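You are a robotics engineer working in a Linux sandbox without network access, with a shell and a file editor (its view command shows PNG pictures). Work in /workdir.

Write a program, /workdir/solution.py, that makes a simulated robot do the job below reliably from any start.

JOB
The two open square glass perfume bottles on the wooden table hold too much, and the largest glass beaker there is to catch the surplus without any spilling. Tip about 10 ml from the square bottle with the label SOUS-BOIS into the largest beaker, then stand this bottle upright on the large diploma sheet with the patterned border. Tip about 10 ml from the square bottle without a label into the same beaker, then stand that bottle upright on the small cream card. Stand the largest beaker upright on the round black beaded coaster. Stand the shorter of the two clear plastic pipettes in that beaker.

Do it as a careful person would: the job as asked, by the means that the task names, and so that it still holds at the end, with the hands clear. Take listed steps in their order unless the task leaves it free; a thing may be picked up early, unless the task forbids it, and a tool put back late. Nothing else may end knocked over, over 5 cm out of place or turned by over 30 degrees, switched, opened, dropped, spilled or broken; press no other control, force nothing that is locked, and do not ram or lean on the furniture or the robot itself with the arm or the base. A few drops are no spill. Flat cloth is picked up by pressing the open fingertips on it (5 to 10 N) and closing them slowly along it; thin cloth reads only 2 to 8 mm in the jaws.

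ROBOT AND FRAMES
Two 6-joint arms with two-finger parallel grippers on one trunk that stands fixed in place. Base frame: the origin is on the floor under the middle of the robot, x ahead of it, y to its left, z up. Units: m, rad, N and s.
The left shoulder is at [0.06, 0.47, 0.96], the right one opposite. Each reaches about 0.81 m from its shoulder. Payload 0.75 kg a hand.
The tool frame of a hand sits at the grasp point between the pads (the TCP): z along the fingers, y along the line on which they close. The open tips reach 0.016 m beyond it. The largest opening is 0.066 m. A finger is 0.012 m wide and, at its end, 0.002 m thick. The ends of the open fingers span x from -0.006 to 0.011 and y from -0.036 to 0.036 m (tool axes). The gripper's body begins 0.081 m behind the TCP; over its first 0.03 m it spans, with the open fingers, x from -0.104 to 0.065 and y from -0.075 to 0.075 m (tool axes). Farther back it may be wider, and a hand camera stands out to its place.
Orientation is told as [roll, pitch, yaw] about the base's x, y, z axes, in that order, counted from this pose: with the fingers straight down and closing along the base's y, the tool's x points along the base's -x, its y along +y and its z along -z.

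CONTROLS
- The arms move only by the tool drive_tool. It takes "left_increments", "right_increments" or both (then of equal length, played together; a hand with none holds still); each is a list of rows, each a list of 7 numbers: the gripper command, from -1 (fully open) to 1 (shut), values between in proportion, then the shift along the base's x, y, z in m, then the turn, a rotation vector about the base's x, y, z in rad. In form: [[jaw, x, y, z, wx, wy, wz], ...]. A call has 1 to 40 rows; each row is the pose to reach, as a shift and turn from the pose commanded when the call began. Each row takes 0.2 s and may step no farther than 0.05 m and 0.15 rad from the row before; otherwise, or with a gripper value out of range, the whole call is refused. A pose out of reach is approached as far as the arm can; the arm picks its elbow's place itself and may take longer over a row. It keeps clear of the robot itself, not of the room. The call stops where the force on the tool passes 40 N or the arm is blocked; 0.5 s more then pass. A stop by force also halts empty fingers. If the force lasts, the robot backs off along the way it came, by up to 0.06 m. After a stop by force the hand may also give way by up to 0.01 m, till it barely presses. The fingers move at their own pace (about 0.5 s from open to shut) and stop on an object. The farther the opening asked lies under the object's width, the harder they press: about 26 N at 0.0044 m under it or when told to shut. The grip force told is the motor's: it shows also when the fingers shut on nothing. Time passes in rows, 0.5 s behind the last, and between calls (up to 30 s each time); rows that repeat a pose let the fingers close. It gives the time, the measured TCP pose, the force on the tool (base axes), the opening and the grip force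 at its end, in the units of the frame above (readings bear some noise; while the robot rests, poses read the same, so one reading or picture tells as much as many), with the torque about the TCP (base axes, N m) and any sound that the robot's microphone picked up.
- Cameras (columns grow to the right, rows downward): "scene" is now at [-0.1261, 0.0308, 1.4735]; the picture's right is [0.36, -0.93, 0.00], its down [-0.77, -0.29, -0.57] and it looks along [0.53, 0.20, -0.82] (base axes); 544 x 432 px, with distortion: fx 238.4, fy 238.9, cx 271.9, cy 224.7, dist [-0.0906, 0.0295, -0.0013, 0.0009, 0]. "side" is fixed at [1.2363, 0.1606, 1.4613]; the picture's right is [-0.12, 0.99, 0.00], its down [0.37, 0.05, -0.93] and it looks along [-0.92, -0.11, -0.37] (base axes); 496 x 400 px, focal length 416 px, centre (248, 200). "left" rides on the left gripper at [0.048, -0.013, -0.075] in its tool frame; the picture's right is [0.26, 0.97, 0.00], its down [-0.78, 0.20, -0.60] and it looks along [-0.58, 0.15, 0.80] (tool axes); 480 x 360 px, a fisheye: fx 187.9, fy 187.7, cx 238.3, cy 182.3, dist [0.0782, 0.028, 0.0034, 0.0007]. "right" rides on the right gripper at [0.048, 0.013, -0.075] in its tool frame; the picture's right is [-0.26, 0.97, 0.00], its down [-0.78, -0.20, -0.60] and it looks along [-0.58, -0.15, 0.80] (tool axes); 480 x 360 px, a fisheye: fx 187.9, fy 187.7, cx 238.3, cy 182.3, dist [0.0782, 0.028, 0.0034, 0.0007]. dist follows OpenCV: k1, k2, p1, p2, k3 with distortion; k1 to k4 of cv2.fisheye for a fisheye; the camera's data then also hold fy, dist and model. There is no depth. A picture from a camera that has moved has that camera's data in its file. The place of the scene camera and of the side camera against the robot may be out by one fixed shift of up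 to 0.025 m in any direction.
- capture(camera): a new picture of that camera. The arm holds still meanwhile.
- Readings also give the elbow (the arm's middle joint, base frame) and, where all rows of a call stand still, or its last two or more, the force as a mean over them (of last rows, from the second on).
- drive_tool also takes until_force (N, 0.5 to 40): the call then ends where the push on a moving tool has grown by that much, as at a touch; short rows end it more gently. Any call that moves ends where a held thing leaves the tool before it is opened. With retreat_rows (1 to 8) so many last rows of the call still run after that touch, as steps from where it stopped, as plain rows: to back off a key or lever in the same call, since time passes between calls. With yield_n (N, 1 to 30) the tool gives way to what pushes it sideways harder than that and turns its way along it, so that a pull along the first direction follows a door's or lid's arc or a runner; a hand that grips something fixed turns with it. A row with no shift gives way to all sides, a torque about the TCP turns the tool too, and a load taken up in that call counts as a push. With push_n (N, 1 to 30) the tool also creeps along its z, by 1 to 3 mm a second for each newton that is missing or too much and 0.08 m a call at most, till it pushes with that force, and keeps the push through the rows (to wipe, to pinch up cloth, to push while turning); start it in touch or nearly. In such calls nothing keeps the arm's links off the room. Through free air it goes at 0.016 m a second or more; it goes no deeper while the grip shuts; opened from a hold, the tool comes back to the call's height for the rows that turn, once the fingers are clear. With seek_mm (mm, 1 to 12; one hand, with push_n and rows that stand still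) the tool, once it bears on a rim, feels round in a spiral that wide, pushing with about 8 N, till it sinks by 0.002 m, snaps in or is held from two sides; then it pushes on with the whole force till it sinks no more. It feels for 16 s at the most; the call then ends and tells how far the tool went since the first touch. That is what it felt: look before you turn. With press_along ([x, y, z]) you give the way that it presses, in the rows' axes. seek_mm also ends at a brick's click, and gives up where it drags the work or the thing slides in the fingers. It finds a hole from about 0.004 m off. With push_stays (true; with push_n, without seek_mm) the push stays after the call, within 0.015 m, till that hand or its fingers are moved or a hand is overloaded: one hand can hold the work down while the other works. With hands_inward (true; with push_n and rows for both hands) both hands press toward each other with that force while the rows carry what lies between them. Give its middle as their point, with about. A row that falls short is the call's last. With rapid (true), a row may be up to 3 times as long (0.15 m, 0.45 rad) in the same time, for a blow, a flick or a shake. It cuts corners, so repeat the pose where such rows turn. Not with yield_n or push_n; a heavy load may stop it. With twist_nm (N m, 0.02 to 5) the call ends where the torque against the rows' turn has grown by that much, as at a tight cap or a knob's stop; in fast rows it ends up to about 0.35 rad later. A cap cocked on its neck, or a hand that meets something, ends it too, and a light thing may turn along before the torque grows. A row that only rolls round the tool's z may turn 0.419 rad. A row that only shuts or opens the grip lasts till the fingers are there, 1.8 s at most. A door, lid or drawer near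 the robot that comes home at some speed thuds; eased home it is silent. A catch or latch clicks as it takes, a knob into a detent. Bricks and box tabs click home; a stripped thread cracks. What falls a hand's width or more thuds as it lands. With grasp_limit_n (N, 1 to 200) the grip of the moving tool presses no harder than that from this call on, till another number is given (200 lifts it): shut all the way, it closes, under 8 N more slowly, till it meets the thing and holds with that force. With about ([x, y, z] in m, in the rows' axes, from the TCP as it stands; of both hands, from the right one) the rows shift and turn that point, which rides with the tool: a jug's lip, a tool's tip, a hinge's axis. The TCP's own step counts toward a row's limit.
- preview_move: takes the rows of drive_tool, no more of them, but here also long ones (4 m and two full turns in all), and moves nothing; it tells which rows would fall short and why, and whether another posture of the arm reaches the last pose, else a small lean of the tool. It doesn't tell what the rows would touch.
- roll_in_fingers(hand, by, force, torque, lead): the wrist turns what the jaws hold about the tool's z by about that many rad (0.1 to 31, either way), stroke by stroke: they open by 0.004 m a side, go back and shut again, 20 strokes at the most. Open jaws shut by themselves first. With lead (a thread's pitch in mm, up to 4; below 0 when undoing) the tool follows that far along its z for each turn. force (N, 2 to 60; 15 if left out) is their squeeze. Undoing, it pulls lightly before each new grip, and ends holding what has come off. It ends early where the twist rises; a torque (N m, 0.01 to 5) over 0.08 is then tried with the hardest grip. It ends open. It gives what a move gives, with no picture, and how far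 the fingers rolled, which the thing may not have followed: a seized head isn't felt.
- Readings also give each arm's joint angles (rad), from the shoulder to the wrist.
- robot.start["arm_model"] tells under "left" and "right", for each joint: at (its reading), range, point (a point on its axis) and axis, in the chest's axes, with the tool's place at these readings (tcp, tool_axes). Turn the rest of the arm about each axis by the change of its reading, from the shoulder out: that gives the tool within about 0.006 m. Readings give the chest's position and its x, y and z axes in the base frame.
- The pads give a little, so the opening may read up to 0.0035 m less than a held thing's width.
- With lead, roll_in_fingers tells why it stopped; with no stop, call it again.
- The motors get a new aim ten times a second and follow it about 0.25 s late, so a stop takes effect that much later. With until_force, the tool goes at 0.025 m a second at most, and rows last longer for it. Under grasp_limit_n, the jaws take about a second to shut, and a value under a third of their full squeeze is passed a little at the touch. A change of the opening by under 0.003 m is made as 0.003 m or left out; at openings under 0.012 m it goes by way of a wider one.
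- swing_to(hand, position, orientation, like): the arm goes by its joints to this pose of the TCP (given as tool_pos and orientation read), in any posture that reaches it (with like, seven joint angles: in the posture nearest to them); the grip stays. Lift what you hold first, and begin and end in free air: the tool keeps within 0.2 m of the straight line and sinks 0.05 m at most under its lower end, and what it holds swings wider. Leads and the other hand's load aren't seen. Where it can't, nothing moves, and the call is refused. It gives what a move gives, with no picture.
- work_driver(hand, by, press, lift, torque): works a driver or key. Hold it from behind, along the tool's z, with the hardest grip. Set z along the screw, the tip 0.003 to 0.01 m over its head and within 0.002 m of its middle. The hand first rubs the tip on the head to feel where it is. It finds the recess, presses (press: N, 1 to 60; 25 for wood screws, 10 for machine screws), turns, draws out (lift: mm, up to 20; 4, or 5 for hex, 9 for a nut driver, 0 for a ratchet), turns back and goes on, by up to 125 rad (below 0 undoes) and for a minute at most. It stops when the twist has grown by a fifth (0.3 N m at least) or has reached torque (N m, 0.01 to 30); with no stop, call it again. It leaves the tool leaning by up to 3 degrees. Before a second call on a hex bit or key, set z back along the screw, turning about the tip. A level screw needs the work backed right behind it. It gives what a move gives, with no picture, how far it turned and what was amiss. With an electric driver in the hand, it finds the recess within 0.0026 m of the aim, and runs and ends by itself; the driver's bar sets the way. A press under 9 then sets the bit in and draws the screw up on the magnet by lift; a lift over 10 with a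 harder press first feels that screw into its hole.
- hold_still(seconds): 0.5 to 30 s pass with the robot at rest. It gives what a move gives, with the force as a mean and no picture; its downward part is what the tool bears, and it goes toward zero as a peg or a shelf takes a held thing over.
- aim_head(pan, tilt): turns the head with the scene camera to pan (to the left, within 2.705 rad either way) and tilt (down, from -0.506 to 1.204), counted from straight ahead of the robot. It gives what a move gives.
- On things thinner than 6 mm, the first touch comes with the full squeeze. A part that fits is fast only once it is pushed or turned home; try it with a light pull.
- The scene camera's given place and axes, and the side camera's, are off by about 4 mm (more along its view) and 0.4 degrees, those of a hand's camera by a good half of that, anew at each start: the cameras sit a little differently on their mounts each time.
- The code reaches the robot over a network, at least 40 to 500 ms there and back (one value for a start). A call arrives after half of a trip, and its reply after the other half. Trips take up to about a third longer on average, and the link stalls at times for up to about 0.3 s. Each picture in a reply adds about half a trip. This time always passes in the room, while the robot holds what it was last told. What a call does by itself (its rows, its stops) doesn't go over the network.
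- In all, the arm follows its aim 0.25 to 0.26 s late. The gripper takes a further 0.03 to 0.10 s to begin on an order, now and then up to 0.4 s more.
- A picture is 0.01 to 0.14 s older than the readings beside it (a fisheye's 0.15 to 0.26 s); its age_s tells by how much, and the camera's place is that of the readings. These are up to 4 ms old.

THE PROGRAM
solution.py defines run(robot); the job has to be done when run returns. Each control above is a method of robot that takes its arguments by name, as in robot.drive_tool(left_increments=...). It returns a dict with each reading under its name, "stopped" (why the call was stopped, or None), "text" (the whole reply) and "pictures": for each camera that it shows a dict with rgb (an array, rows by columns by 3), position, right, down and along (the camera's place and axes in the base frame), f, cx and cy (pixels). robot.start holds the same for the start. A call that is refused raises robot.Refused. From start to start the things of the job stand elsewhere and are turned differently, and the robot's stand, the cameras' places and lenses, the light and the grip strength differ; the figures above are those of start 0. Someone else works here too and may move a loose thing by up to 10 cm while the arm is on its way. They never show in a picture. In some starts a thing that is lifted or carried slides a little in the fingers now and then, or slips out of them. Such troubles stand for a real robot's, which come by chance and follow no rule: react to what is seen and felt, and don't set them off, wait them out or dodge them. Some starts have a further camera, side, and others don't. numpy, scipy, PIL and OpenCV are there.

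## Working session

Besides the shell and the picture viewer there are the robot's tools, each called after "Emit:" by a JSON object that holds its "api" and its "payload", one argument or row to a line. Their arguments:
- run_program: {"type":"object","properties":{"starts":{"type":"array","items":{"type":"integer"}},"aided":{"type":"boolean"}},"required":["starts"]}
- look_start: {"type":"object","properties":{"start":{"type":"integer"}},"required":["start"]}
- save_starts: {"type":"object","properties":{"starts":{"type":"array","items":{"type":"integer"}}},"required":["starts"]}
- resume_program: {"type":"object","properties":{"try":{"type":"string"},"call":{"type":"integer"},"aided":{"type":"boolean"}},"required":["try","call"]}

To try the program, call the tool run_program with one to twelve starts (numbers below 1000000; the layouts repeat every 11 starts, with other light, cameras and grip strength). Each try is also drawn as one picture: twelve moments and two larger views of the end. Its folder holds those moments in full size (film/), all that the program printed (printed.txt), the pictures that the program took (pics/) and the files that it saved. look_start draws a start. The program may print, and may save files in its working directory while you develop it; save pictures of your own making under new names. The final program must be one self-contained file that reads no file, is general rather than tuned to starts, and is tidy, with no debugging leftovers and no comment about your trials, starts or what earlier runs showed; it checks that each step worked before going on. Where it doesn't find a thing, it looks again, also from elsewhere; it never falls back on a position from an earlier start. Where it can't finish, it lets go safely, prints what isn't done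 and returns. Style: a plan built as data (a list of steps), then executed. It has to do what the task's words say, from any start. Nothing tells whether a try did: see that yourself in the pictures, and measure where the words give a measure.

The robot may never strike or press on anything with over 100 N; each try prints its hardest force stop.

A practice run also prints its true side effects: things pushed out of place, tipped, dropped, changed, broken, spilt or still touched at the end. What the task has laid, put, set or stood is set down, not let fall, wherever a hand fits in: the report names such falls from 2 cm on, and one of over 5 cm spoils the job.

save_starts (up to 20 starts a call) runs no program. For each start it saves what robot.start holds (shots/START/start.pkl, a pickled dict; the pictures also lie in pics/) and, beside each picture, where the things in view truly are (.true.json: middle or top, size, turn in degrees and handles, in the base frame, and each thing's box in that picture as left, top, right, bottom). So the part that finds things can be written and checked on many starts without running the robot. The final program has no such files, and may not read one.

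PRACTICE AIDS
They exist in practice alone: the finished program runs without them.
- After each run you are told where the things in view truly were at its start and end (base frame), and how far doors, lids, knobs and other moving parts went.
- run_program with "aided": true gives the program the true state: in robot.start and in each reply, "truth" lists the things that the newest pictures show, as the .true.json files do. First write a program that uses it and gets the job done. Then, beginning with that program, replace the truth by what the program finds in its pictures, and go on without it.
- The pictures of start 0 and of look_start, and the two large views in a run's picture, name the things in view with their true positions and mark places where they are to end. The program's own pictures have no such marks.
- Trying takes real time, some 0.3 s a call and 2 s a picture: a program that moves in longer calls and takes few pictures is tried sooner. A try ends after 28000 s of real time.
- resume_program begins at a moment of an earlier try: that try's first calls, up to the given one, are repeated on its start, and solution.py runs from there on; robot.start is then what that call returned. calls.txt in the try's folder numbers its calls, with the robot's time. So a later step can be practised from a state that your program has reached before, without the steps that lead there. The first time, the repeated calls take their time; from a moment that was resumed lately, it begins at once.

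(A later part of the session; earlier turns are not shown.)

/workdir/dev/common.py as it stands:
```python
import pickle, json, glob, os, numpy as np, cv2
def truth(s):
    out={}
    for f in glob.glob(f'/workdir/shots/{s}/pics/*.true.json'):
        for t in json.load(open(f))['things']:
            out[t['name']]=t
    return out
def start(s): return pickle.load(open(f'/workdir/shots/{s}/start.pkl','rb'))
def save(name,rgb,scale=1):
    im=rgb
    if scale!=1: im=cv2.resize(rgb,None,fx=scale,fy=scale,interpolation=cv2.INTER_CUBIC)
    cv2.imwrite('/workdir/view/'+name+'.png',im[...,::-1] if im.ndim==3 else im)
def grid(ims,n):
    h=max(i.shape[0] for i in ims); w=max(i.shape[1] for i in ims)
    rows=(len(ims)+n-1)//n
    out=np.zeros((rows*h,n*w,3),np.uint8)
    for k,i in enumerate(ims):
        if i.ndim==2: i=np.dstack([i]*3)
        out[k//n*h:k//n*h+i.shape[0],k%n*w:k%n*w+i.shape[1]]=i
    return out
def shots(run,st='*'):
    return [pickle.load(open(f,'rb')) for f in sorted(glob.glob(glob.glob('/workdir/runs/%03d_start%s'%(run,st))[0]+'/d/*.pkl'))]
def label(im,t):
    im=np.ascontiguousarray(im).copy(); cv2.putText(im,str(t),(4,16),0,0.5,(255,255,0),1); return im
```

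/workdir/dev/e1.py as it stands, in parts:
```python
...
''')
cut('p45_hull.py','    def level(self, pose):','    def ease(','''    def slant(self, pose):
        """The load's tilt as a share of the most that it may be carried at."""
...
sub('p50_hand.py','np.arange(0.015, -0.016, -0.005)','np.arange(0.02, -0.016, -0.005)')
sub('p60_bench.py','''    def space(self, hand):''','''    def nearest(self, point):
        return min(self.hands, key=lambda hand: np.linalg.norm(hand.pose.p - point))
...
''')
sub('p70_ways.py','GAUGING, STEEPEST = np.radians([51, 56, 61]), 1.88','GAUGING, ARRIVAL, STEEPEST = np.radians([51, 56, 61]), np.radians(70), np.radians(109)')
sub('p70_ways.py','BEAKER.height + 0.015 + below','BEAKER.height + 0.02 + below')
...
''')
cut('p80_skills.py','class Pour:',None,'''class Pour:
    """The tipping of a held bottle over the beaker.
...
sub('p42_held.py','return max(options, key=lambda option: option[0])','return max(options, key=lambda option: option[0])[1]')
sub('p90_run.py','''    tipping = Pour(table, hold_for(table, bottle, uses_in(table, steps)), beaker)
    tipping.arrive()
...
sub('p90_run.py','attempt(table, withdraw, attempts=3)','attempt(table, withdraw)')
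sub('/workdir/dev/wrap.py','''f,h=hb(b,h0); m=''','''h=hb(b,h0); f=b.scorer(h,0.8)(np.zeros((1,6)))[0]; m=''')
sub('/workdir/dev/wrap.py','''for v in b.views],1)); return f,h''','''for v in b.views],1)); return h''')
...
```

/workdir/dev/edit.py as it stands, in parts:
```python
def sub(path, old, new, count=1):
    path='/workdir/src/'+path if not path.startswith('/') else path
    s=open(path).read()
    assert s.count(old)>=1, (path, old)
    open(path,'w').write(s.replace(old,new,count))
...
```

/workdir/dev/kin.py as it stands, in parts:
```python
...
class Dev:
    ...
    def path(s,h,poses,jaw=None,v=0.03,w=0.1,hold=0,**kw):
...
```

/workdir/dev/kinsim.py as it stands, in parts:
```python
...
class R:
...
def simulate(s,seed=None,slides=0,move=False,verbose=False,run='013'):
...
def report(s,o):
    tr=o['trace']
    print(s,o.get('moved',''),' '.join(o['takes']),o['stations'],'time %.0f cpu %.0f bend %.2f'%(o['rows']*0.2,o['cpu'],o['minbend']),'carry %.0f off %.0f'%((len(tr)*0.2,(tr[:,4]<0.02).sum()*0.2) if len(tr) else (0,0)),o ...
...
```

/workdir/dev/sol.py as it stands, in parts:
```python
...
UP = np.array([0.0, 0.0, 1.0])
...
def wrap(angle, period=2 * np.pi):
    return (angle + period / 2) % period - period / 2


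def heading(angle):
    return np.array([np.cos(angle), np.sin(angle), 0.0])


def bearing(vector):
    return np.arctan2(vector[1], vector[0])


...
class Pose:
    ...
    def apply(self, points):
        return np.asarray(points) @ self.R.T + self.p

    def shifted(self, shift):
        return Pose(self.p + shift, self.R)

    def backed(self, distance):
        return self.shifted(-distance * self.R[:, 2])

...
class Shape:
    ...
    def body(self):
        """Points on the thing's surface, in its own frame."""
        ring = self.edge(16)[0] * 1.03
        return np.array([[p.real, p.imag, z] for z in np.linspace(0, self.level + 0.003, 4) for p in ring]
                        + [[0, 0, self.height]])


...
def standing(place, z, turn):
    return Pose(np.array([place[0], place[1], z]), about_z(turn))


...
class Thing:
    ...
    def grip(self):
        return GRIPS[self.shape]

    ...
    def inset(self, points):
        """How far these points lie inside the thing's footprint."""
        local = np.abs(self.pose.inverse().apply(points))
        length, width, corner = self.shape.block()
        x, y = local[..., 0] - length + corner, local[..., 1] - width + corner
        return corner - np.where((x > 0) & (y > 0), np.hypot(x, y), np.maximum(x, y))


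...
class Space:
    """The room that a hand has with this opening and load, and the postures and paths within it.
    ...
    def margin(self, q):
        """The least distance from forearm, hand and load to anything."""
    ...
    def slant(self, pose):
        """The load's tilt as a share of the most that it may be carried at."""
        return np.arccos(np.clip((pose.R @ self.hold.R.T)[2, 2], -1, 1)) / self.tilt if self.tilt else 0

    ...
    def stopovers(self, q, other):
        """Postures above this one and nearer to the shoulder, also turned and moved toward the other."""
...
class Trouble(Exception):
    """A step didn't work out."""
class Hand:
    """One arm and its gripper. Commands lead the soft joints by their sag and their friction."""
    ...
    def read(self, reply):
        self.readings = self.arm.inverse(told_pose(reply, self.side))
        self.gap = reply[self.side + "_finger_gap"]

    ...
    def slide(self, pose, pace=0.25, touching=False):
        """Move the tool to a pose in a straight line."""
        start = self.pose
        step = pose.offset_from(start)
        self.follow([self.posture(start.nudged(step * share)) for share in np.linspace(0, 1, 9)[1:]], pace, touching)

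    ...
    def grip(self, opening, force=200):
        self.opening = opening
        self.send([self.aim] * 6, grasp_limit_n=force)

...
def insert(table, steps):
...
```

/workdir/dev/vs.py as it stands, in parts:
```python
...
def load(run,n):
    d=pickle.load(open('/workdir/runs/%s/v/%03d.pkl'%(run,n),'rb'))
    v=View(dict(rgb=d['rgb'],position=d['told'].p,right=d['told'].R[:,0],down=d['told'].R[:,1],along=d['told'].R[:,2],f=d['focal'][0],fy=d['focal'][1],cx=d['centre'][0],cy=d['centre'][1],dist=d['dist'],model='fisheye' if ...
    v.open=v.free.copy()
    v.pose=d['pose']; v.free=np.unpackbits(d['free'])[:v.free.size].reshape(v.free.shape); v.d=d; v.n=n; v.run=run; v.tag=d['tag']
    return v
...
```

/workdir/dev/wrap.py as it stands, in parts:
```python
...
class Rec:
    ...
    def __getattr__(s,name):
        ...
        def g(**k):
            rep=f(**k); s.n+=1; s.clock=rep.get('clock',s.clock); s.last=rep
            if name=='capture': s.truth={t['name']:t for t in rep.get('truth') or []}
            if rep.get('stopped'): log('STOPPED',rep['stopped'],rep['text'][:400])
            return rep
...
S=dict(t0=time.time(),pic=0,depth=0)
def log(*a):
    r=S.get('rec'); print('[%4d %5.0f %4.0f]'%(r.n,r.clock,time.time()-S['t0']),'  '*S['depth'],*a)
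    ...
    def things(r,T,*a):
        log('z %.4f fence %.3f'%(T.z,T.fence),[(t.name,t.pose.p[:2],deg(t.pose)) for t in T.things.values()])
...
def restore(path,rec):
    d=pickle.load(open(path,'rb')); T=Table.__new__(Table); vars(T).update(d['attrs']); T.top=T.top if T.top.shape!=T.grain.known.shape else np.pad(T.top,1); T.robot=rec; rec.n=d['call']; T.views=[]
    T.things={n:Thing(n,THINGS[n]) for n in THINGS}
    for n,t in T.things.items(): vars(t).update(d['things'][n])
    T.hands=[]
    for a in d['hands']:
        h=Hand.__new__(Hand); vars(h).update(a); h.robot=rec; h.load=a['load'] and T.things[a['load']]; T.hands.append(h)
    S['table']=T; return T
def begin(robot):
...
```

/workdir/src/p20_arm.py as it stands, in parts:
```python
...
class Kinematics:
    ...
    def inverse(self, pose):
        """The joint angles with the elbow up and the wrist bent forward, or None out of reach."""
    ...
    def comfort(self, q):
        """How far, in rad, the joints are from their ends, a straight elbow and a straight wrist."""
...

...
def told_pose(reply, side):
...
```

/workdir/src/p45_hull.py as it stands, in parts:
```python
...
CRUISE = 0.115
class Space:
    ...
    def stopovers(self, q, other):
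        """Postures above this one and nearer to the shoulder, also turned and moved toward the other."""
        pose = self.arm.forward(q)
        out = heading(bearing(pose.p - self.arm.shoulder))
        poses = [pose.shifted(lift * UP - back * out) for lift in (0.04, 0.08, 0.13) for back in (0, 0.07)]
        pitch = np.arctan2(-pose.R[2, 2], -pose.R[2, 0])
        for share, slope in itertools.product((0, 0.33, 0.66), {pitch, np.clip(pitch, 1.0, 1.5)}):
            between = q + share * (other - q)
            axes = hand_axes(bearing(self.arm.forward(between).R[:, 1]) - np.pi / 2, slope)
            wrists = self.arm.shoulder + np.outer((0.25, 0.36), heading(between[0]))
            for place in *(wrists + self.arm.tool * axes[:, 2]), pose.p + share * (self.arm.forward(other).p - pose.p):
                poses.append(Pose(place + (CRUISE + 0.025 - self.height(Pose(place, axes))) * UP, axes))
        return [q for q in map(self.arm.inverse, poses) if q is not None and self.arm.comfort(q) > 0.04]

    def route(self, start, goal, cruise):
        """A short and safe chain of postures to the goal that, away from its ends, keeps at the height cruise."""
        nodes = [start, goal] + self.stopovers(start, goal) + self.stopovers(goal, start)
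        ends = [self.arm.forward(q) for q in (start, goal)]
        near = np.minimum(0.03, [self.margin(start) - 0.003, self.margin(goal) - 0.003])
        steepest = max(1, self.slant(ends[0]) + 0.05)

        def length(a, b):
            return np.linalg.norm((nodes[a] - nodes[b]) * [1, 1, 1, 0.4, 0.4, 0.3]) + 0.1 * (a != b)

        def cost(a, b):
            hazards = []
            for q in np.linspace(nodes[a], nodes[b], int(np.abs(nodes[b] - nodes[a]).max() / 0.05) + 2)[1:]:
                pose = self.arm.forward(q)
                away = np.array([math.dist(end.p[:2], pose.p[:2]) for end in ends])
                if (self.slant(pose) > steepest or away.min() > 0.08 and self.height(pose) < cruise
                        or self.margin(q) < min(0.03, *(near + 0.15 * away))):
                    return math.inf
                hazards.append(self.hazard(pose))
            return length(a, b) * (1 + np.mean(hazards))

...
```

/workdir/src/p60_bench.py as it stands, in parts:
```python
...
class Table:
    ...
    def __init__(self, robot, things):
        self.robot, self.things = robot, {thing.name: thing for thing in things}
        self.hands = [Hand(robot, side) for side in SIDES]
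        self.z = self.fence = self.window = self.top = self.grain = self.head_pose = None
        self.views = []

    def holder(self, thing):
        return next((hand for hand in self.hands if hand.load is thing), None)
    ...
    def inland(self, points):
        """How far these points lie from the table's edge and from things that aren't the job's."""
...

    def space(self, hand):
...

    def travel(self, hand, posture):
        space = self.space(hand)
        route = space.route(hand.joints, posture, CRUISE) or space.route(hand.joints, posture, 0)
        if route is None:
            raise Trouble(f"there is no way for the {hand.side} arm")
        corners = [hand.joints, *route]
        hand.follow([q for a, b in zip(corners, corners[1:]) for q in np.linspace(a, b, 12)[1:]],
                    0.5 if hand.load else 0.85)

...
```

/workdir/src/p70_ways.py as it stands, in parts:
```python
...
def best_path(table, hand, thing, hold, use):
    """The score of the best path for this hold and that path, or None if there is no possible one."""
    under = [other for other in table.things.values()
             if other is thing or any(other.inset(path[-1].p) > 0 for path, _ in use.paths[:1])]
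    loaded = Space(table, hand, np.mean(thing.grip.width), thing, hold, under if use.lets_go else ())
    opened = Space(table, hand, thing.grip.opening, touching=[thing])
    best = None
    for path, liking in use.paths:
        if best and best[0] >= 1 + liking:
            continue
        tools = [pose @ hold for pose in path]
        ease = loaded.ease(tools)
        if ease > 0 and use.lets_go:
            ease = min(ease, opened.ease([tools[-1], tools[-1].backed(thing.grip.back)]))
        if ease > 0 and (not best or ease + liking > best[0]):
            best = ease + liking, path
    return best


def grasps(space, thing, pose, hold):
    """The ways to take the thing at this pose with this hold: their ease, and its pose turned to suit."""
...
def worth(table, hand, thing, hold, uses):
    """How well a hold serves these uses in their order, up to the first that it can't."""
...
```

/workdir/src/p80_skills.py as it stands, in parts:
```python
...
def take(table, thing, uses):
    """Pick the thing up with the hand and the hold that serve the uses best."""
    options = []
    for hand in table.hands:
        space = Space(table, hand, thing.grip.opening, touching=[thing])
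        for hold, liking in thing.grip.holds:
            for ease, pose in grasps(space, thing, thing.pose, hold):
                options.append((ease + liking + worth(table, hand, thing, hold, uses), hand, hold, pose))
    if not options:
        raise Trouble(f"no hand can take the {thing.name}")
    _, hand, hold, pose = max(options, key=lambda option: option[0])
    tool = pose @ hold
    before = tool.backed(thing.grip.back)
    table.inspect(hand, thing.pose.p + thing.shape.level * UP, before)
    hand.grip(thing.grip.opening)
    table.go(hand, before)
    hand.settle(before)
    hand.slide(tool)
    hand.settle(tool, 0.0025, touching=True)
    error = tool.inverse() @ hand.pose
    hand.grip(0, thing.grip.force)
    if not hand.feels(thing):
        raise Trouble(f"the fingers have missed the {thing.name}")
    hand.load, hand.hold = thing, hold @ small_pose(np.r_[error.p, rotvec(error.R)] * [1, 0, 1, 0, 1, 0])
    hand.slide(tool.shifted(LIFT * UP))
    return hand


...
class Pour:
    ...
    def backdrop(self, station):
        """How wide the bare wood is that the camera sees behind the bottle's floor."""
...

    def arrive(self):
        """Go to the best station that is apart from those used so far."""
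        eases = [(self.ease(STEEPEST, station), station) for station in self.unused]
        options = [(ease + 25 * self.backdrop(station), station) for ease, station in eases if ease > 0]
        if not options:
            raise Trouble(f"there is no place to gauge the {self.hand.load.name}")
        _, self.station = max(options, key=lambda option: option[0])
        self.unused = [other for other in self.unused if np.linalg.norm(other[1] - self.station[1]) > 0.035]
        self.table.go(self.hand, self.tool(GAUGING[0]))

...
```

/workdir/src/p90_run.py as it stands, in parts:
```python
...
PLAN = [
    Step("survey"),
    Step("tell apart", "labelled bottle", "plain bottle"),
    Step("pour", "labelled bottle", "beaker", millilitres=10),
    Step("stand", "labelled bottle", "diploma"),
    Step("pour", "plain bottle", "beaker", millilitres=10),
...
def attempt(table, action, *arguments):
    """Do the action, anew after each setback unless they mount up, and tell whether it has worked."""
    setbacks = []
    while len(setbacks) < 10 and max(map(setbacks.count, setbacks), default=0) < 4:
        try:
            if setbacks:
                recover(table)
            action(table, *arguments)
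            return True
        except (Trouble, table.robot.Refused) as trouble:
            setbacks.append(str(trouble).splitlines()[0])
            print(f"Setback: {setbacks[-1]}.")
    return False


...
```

View /workdir/view/k2.png

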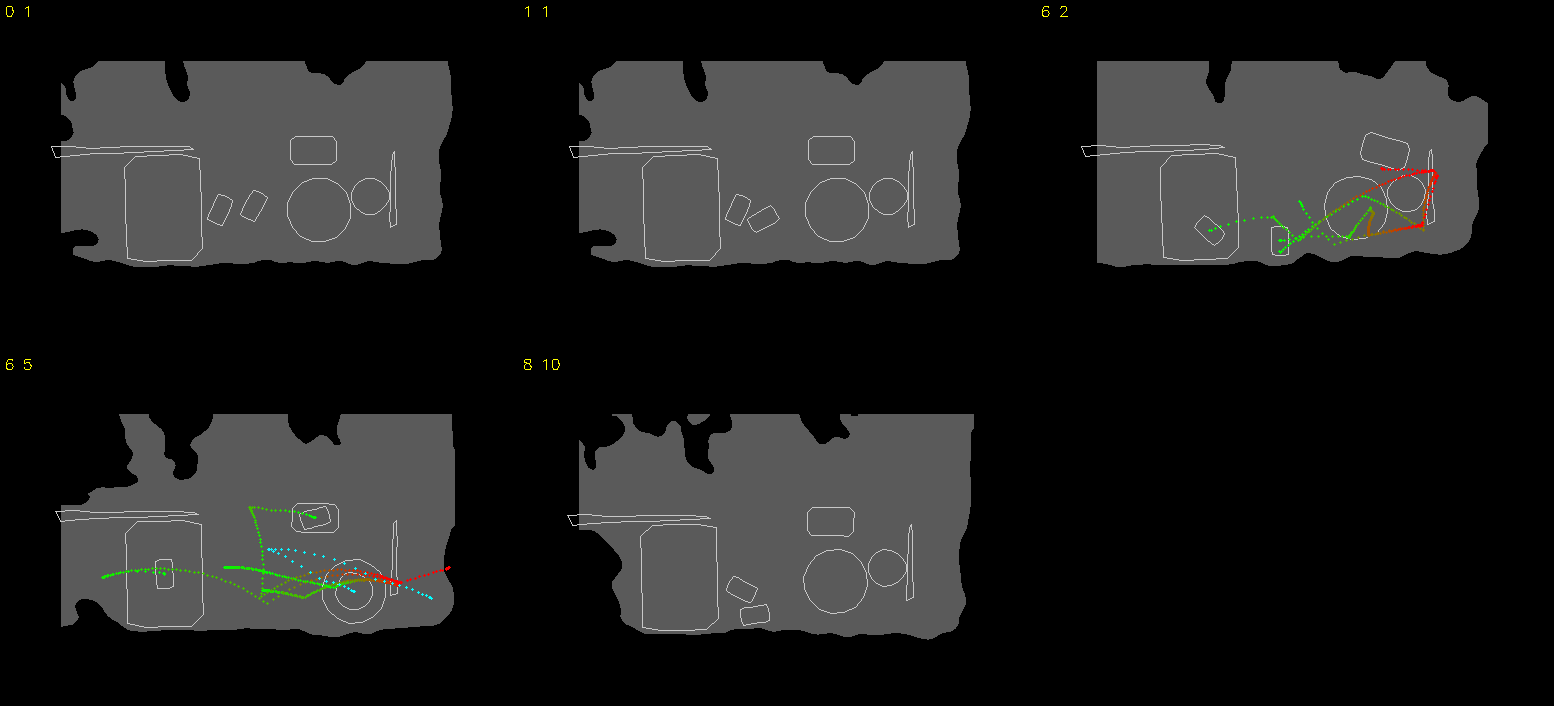

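```bash
cd /workdir/dev; cat edit.py; cat > e2.py <<'EOF'
import re
def sub(f,a,b):
    p='/workdir/src/'+f; s=open(p).read(); assert s.count(a)==1,(f,a,s.count(a)); open(p,'w').write(s.replace(a,b))
sub('p60_bench.py','''        self.views = []

    def holder''','''        self.views, self.random, self.repeats = [], np.random.default_rng(0), 0

    def whim(self):
        """A random part of a choice's score, so that what has failed repeatedly is tried another way."""
        return self.random.uniform(0, 0.5 * self.repeats)

    def holder''')
sub('p70_ways.py','''    for path, liking in use.paths:
        if best''','''    for path, liking in use.paths:
        liking += table.whim()
        if best''')
sub('p80_skills.py','''        for hold, liking in thing.grip.holds:
            for ease, pose in grasps(space, thing, thing.pose, hold):
                options.append((ease + liking + worth(table, hand, thing, hold, uses), hand, hold, pose))''','''        for hold, liking in thing.grip.holds:
            for ease, pose in grasps(space, thing, thing.pose, hold):
                score = ease + liking + worth(table, hand, thing, hold, uses) + table.whim()
                options.append((score, hand, hold, pose))''')
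sub('p80_skills.py','''        options = [(ease + 25 * self.backdrop(station), station) for ease, station in eases if ease > 0]
''','''        options = [(ease + 25 * self.backdrop(station) + self.table.whim(), station)
                   for ease, station in eases if ease > 0]
''')
sub('p90_run.py','''    while len(setbacks) < 10 and max(map(setbacks.count, setbacks), default=0) < 4:
        try:
''','''    while len(setbacks) < 12:
        table.repeats = max(map(setbacks.count, setbacks), default=1) - 1
        if table.repeats > 4:
            break
        try:
''')
EOF
python e2.py; python build.py
python - <<'EOF'
p='/workdir/dev/wrap.py'; s=open(p).read()
s=s.replace("T.robot=rec; rec.n=d['call']; T.views=[]","T.robot=rec; rec.n=d['call']; T.views=[]; T.random=np.random.default_rng(0); T.repeats=0")
s=s.replace("""            if rep.get('stopped'): log(""","""            if name=='drive_tool':
                side='left' if 'left_increments' in k else 'right'; h=[h for h in S['table'].hands if h.side==side][0]
                open('force.txt','a').write('%d %s %.3f %.1f %d\\n'%(s.n,side,h.arm.inverse(told_pose(rep,side))[2]-h.arm.crook,np.linalg.norm(rep[side+'_ft_force']),bool(rep.get('stopped'))))
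            if rep.get('stopped'): log(""")
s=s.replace("rep['text'][:400])","rep['text'][:60].replace('\\n',' '))")
s+='''
def inject(slips=(),moves=()):
    """Test faults: slips = names dropped just after their first lift; moves = (step, name) whose believed pose is spoiled."""
    slips=list(slips); moves=list(moves); rng=np.random.default_rng(1); slide=Hand.slide
    def slide2(h,pose,*a,**k):
        if h.load and h.load.name in slips and pose.p[2]>h.pose.p[2]+0.03:
            t=h.load; slips.remove(t.name); log('INJECT slip',t.name)
            slide(h,h.pose.shifted(0.022*UP)); h.load=None; h.grip(t.grip.opening); slide(h,h.pose.backed(0.06)); h.grip(0,t.grip.force); h.load=t
            log('empty gap',h.gap); raise Trouble('injected slip')
        slide(h,pose,*a,**k)
    Hand.slide=slide2; attempt=sol.attempt
    def attempt2(T,action,*a):
        for m in [m for m in moves if a and m[0]==len(PLAN)-len(a[0])-2]:
            t=T.things[m[1]]
            for _ in range(200):
                p=standing(t.pose.p+rng.uniform(0.05,0.1)*heading(rng.uniform(0,6.3)),t.pose.p[2],bearing(t.pose.R[:,0])+rng.uniform(-.4,.4)); pts=p.apply(t.shape.body())
                if T.inland(pts).min()>0.005 and all(o.inset(pts).max()<-0.02 for o in T.things.values() if o is not t): log('INJECT move',t.name,t.pose.p,'->',p.p); t.pose=p; break
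        return attempt(T,action,*a)
    sol.attempt=attempt2
'''
open(p,'w').write(s)
EOF
cat > t_k3.py <<'EOF'
from kinsim import *
for seed,s in (6,2),(6,5):
    o=simulate(s,seed*100+s,slides=0.3*(seed%2),move=True); report(s,o)
EOF
export OMP_NUM_THREADS=1 OPENBLAS_NUM_THREADS=1; python t_k3.py; ls /workdir/runs/014_start11
```

```text
def sub(path, old, new, count=1):
    path='/workdir/src/'+path if not path.startswith('/') else path
    s=open(path).read()
    assert s.count(old)>=1, (path, old)
    open(path,'w').write(s.replace(old,new,count))
def cut(path, a, b, new):
    path='/workdir/src/'+path
    s=open(path).read(); i=s.index(a); j=s.index(b,i) if b else len(s)
    open(path,'w').write(s[:i]+new+s[j:])
2 ('card', array([ 0.565, -0.303])) l:R55 p:R45 ['e1.0/b35', 'e1.0/b35'] time 194 cpu 21 bend 0.75 carry 119 off 0 there is no way for the right arm. there is no way for the right arm. there is no way for the right arm. there is no way for the right arm. there is no way for the right arm. there is no way for the r
5 ('coaster', array([0.371, 0.08 ])) l:L70 p:L70 b:L60 ['e0.4/b35', 'e0.4/b35'] time 226 cpu 7 bend 0.51 carry 140 off 16 no hand can take the short pipette. no hand can take the short pipette. no hand can take the short pipette. no hand can take the short pipette. no hand can take the short pipette. no hand can take the
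calls.txt
ck
film
film.png
log.txt
pics
printed.txt
solution.py
v
```

```bash
cd /workdir/dev; cat > t_k4.py <<'EOF'
from kinsim import *
route=Space.route; seen=[]
def r2(sp,a,b,c):
    r=route(sp,a,b,c)
    if r is None and c==0 and len(seen)<3:
        seen.append(1); P=sp.arm.forward
        print('start',P(a).p,a,'m',sp.margin(a),'slant',sp.slant(P(a)),file=sys.stderr); print('goal',P(b).p,b,'m',sp.margin(b),'comf',sp.arm.comfort(b),file=sys.stderr)
        for q in sp.stopovers(b,a)[:8]: print('   ',P(q).p,'m %.3f'%sp.margin(q),[round(sp.margin(x),3) for x in np.linspace(q,b,6)],file=sys.stderr)
        print(''.join(traceback.format_stack()[-5:-2]),file=sys.stderr)
    return r
Space.route=r2
o=simulate(2,602,move=True)
EOF
export OMP_NUM_THREADS=1 OPENBLAS_NUM_THREADS=1; python t_k4.py
```

```text
start [ 0.442 -0.299  1.112] [ 0.531  0.332  0.968 -0.253  1.97   2.018] m 0.03063467018091595 slant 0.4678198514568651
goal [ 0.565 -0.303  1.023] [ 0.587  0.646  0.924 -0.783  1.644  1.644] m 0.02659362629292054 comf 0.21413573144614576
    [ 0.565 -0.303  1.063] m 0.031 [np.float64(0.031), np.float64(0.03), np.float64(0.03), np.float64(0.03), np.float64(0.028), np.float64(0.027)]
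    [ 0.499 -0.325  1.063] m -0.012 [np.float64(-0.012), np.float64(-0.016), np.float64(-0.001), np.float64(0.006), np.float64(0.016), np.float64(0.027)]
    [ 0.499 -0.325  1.103] m 0.028 [np.float64(0.028), np.float64(0.014), np.float64(-0.001), np.float64(0.013), np.float64(0.017), np.float64(0.027)]
    [ 0.499 -0.325  1.153] m 0.078 [np.float64(0.078), np.float64(0.054), np.float64(0.029), np.float64(0.015), np.float64(0.023), np.float64(0.027)]
    [ 0.334 -0.457  1.117] m 0.102 [np.float64(0.102), np.float64(0.079), np.float64(0.039), np.float64(0.019), np.float64(-0.007), np.float64(0.027)]
    [ 0.425 -0.396  1.117] m 0.045 [np.float64(0.045), np.float64(0.032), np.float64(0.018), np.float64(-0.001), np.float64(0.01), np.float64(0.027)]
    [ 0.318 -0.427  1.122] m 0.099 [np.float64(0.099), np.float64(0.08), np.float64(0.039), np.float64(0.018), np.float64(-0.007), np.float64(0.027)]
    [ 0.41  -0.366  1.122] m 0.046 [np.float64(0.046), np.float64(0.031), np.float64(0.016), np.float64(-0.003), np.float64(0.01), np.float64(0.027)]
  File "/workdir/dev/sol.py", line 1611, in stand
    set_down(table, hold_for(table, thing, uses), uses[0])
  File "/workdir/dev/sol.py", line 1429, in set_down
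    table.go(hand, above @ hand.hold)
  File "/workdir/dev/sol.py", line 1049, in go
    self.travel(hand, hand.posture(pose))

start [ 0.442 -0.299  1.112] [ 0.531  0.332  0.968 -0.253  1.97   2.018] m 0.03063467018091595 slant 0.4678198514568651
goal [ 0.565 -0.303  1.023] [ 0.587  0.646  0.924 -0.783  1.644  1.644] m 0.02659362629292054 comf 0.21413573144614576
    [ 0.565 -0.303  1.063] m 0.031 [np.float64(0.031), np.float64(0.03), np.float64(0.03), np.float64(0.03), np.float64(0.028), np.float64(0.027)]
    [ 0.499 -0.325  1.063] m -0.012 [np.float64(-0.012), np.float64(-0.016), np.float64(-0.001), np.float64(0.006), np.float64(0.016), np.float64(0.027)]
    [ 0.499 -0.325  1.103] m 0.028 [np.float64(0.028), np.float64(0.014), np.float64(-0.001), np.float64(0.013), np.float64(0.017), np.float64(0.027)]
    [ 0.499 -0.325  1.153] m 0.078 [np.float64(0.078), np.float64(0.054), np.float64(0.029), np.float64(0.015), np.float64(0.023), np.float64(0.027)]
    [ 0.334 -0.457  1.117] m 0.102 [np.float64(0.102), np.float64(0.079), np.float64(0.039), np.float64(0.019), np.float64(-0.007), np.float64(0.027)]
    [ 0.425 -0.396  1.117] m 0.045 [np.float64(0.045), np.float64(0.032), np.float64(0.018), np.float64(-0.001), np.float64(0.01), np.float64(0.027)]
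    [ 0.318 -0.427  1.122] m 0.099 [np.float64(0.099), np.float64(0.08), np.float64(0.039), np.float64(0.018), np.float64(-0.007), np.float64(0.027)]
    [ 0.41  -0.366  1.122] m 0.046 [np.float64(0.046), np.float64(0.031), np.float64(0.016), np.float64(-0.003), np.float64(0.01), np.float64(0.027)]
  File "/workdir/dev/sol.py", line 1611, in stand
    set_down(table, hold_for(table, thing, uses), uses[0])
  File "/workdir/dev/sol.py", line 1429, in set_down
    table.go(hand, above @ hand.hold)
  File "/workdir/dev/sol.py", line 1049, in go
    self.travel(hand, hand.posture(pose))

start [ 0.442 -0.299  1.112] [ 0.531  0.332  0.968 -0.253  1.97   2.018] m 0.03063467018091595 slant 0.4678198514568651
goal [ 0.565 -0.303  1.023] [ 0.587  0.646  0.924 -0.783  1.644  1.644] m 0.02659362629292054 comf 0.21413573144614576
    [ 0.565 -0.303  1.063] m 0.031 [np.float64(0.031), np.float64(0.03), np.float64(0.03), np.float64(0.03), np.float64(0.028), np.float64(0.027)]
    [ 0.499 -0.325  1.063] m -0.012 [np.float64(-0.012), np.float64(-0.016), np.float64(-0.001), np.float64(0.006), np.float64(0.016), np.float64(0.027)]
    [ 0.499 -0.325  1.103] m 0.028 [np.float64(0.028), np.float64(0.014), np.float64(-0.001), np.float64(0.013), np.float64(0.017), np.float64(0.027)]
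    [ 0.499 -0.325  1.153] m 0.078 [np.float64(0.078), np.float64(0.054), np.float64(0.029), np.float64(0.015), np.float64(0.023), np.float64(0.027)]
    [ 0.334 -0.457  1.117] m 0.102 [np.float64(0.102), np.float64(0.079), np.float64(0.039), np.float64(0.019), np.float64(-0.007), np.float64(0.027)]
    [ 0.425 -0.396  1.117] m 0.045 [np.float64(0.045), np.float64(0.032), np.float64(0.018), np.float64(-0.001), np.float64(0.01), np.float64(0.027)]
    [ 0.318 -0.427  1.122] m 0.099 [np.float64(0.099), np.float64(0.08), np.float64(0.039), np.float64(0.018), np.float64(-0.007), np.float64(0.027)]
    [ 0.41  -0.366  1.122] m 0.046 [np.float64(0.046), np.float64(0.031), np.float64(0.016), np.float64(-0.003), np.float64(0.01), np.float64(0.027)]
  File "/workdir/dev/sol.py", line 1611, in stand
    set_down(table, hold_for(table, thing, uses), uses[0])
  File "/workdir/dev/sol.py", line 1429, in set_down
    table.go(hand, above @ hand.hold)
  File "/workdir/dev/sol.py", line 1049, in go
    self.travel(hand, hand.posture(pose))
```

```bash
cd /workdir/dev; cat > e3.py <<'EOF'
from edit import sub
sub('p45_hull.py','for back in (0, 0.07)]','for back in (0, 0.03, 0.07)]')
sub('p45_hull.py','''    def route(self, start, goal, cruise):
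        """A short and safe chain of postures to the goal that, away from its ends, keeps at the height cruise."""''','''    def route(self, start, goal, cruise, clearance):
        """A short and safe chain of postures to the goal that, away from its ends, keeps this height and clearance."""''')
sub('p45_hull.py','near = np.minimum(0.03, [self.margin(start) - 0.003, self.margin(goal) - 0.003])','near = np.array([self.margin(start), self.margin(goal)]) - 0.003')
sub('p45_hull.py','self.margin(q) < min(0.03, *(near + 0.15 * away))','self.margin(q) < min(clearance, *(near + 0.15 * away))')
sub('p60_bench.py','''        route = space.route(hand.joints, posture, CRUISE) or space.route(hand.joints, posture, 0)
''','''        routes = (space.route(hand.joints, posture, *room) for room in ((CRUISE, 0.03), (0, 0.03), (0, 0.012)))
        route = next(filter(None, routes), None)
''')
EOF
python e3.py; python build.py; export OMP_NUM_THREADS=1 OPENBLAS_NUM_THREADS=1; python t_k3.py | cut -c1-200
cat > /workdir/solution.py <<'EOF'
import sys, os; sys.path.insert(0,'/workdir/dev')
import wrap
FAULTS={22:dict(slips=['labelled bottle','beaker','short pipette']),23:dict(slips=['plain bottle','beaker']),
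        25:dict(moves=[(0,'labelled bottle'),(1,'diploma'),(2,'beaker'),(4,'coaster')]),
        26:dict(moves=[(0,'beaker'),(2,'plain bottle'),(3,'card'),(5,'short pipette')]),
        28:dict(moves=[(0,'plain bottle'),(4,'beaker')],slips=['short pipette'])}
def run(robot):
    key=[round(float(x),4) for x in robot.start['pictures']['scene']['position']]
    rec=wrap.begin(robot); print(os.getcwd(),key)
    import pickle
    for s,f in FAULTS.items():
        st=pickle.load(open('/workdir/shots/%d/start.pkl'%s,'rb'))
        if [round(float(x),4) for x in st['pictures']['scene']['position']]==key: print('FAULTS',s,f); wrap.inject(**f)
    try: wrap.sol.run(rec)
    except Exception: wrap.traceback.print_exc(file=sys.stdout)
    wrap.log('end')
EOF
ls /workdir/shots | sort -n | tr '\n' ' '
```

```text
2 ('card', array([ 0.565, -0.303])) l:R55 p:R45 b:R90 s:R65 ['e1.0/b35', 'e1.0/b35'] time 263 cpu 15 bend 0.65 carry 142 off 0 
5 ('coaster', array([0.371, 0.08 ])) l:L70 p:L70 b:L60 ['e0.4/b35', 'e0.4/b35'] time 226 cpu 9 bend 0.51 carry 141 off 16 no hand can take the short pipette. no hand can take the short pipette. no han
0 1 2 3 4 5 6 7 8 9 10 11 12 13 14 15 16 17 18 19 
```

Emit:
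{"api": "save_starts", "payload": {
  "starts": [22,23,25,26,28]
}}

```text
shots/22: start.pkl, pics/000_scene.true.json, pics/000_right.true.json, pics/000_left.true.json, pics/000_side.true.json
shots/23: start.pkl, pics/000_scene.true.json, pics/000_right.true.json, pics/000_left.true.json, pics/000_side.true.json
shots/25: start.pkl, pics/000_scene.true.json, pics/000_right.true.json, pics/000_left.true.json, pics/000_side.true.json
shots/26: start.pkl, pics/000_scene.true.json, pics/000_right.true.json, pics/000_left.true.json, pics/000_side.true.json
shots/28: start.pkl, pics/000_scene.true.json, pics/000_right.true.json, pics/000_left.true.json, pics/000_side.true.json
```

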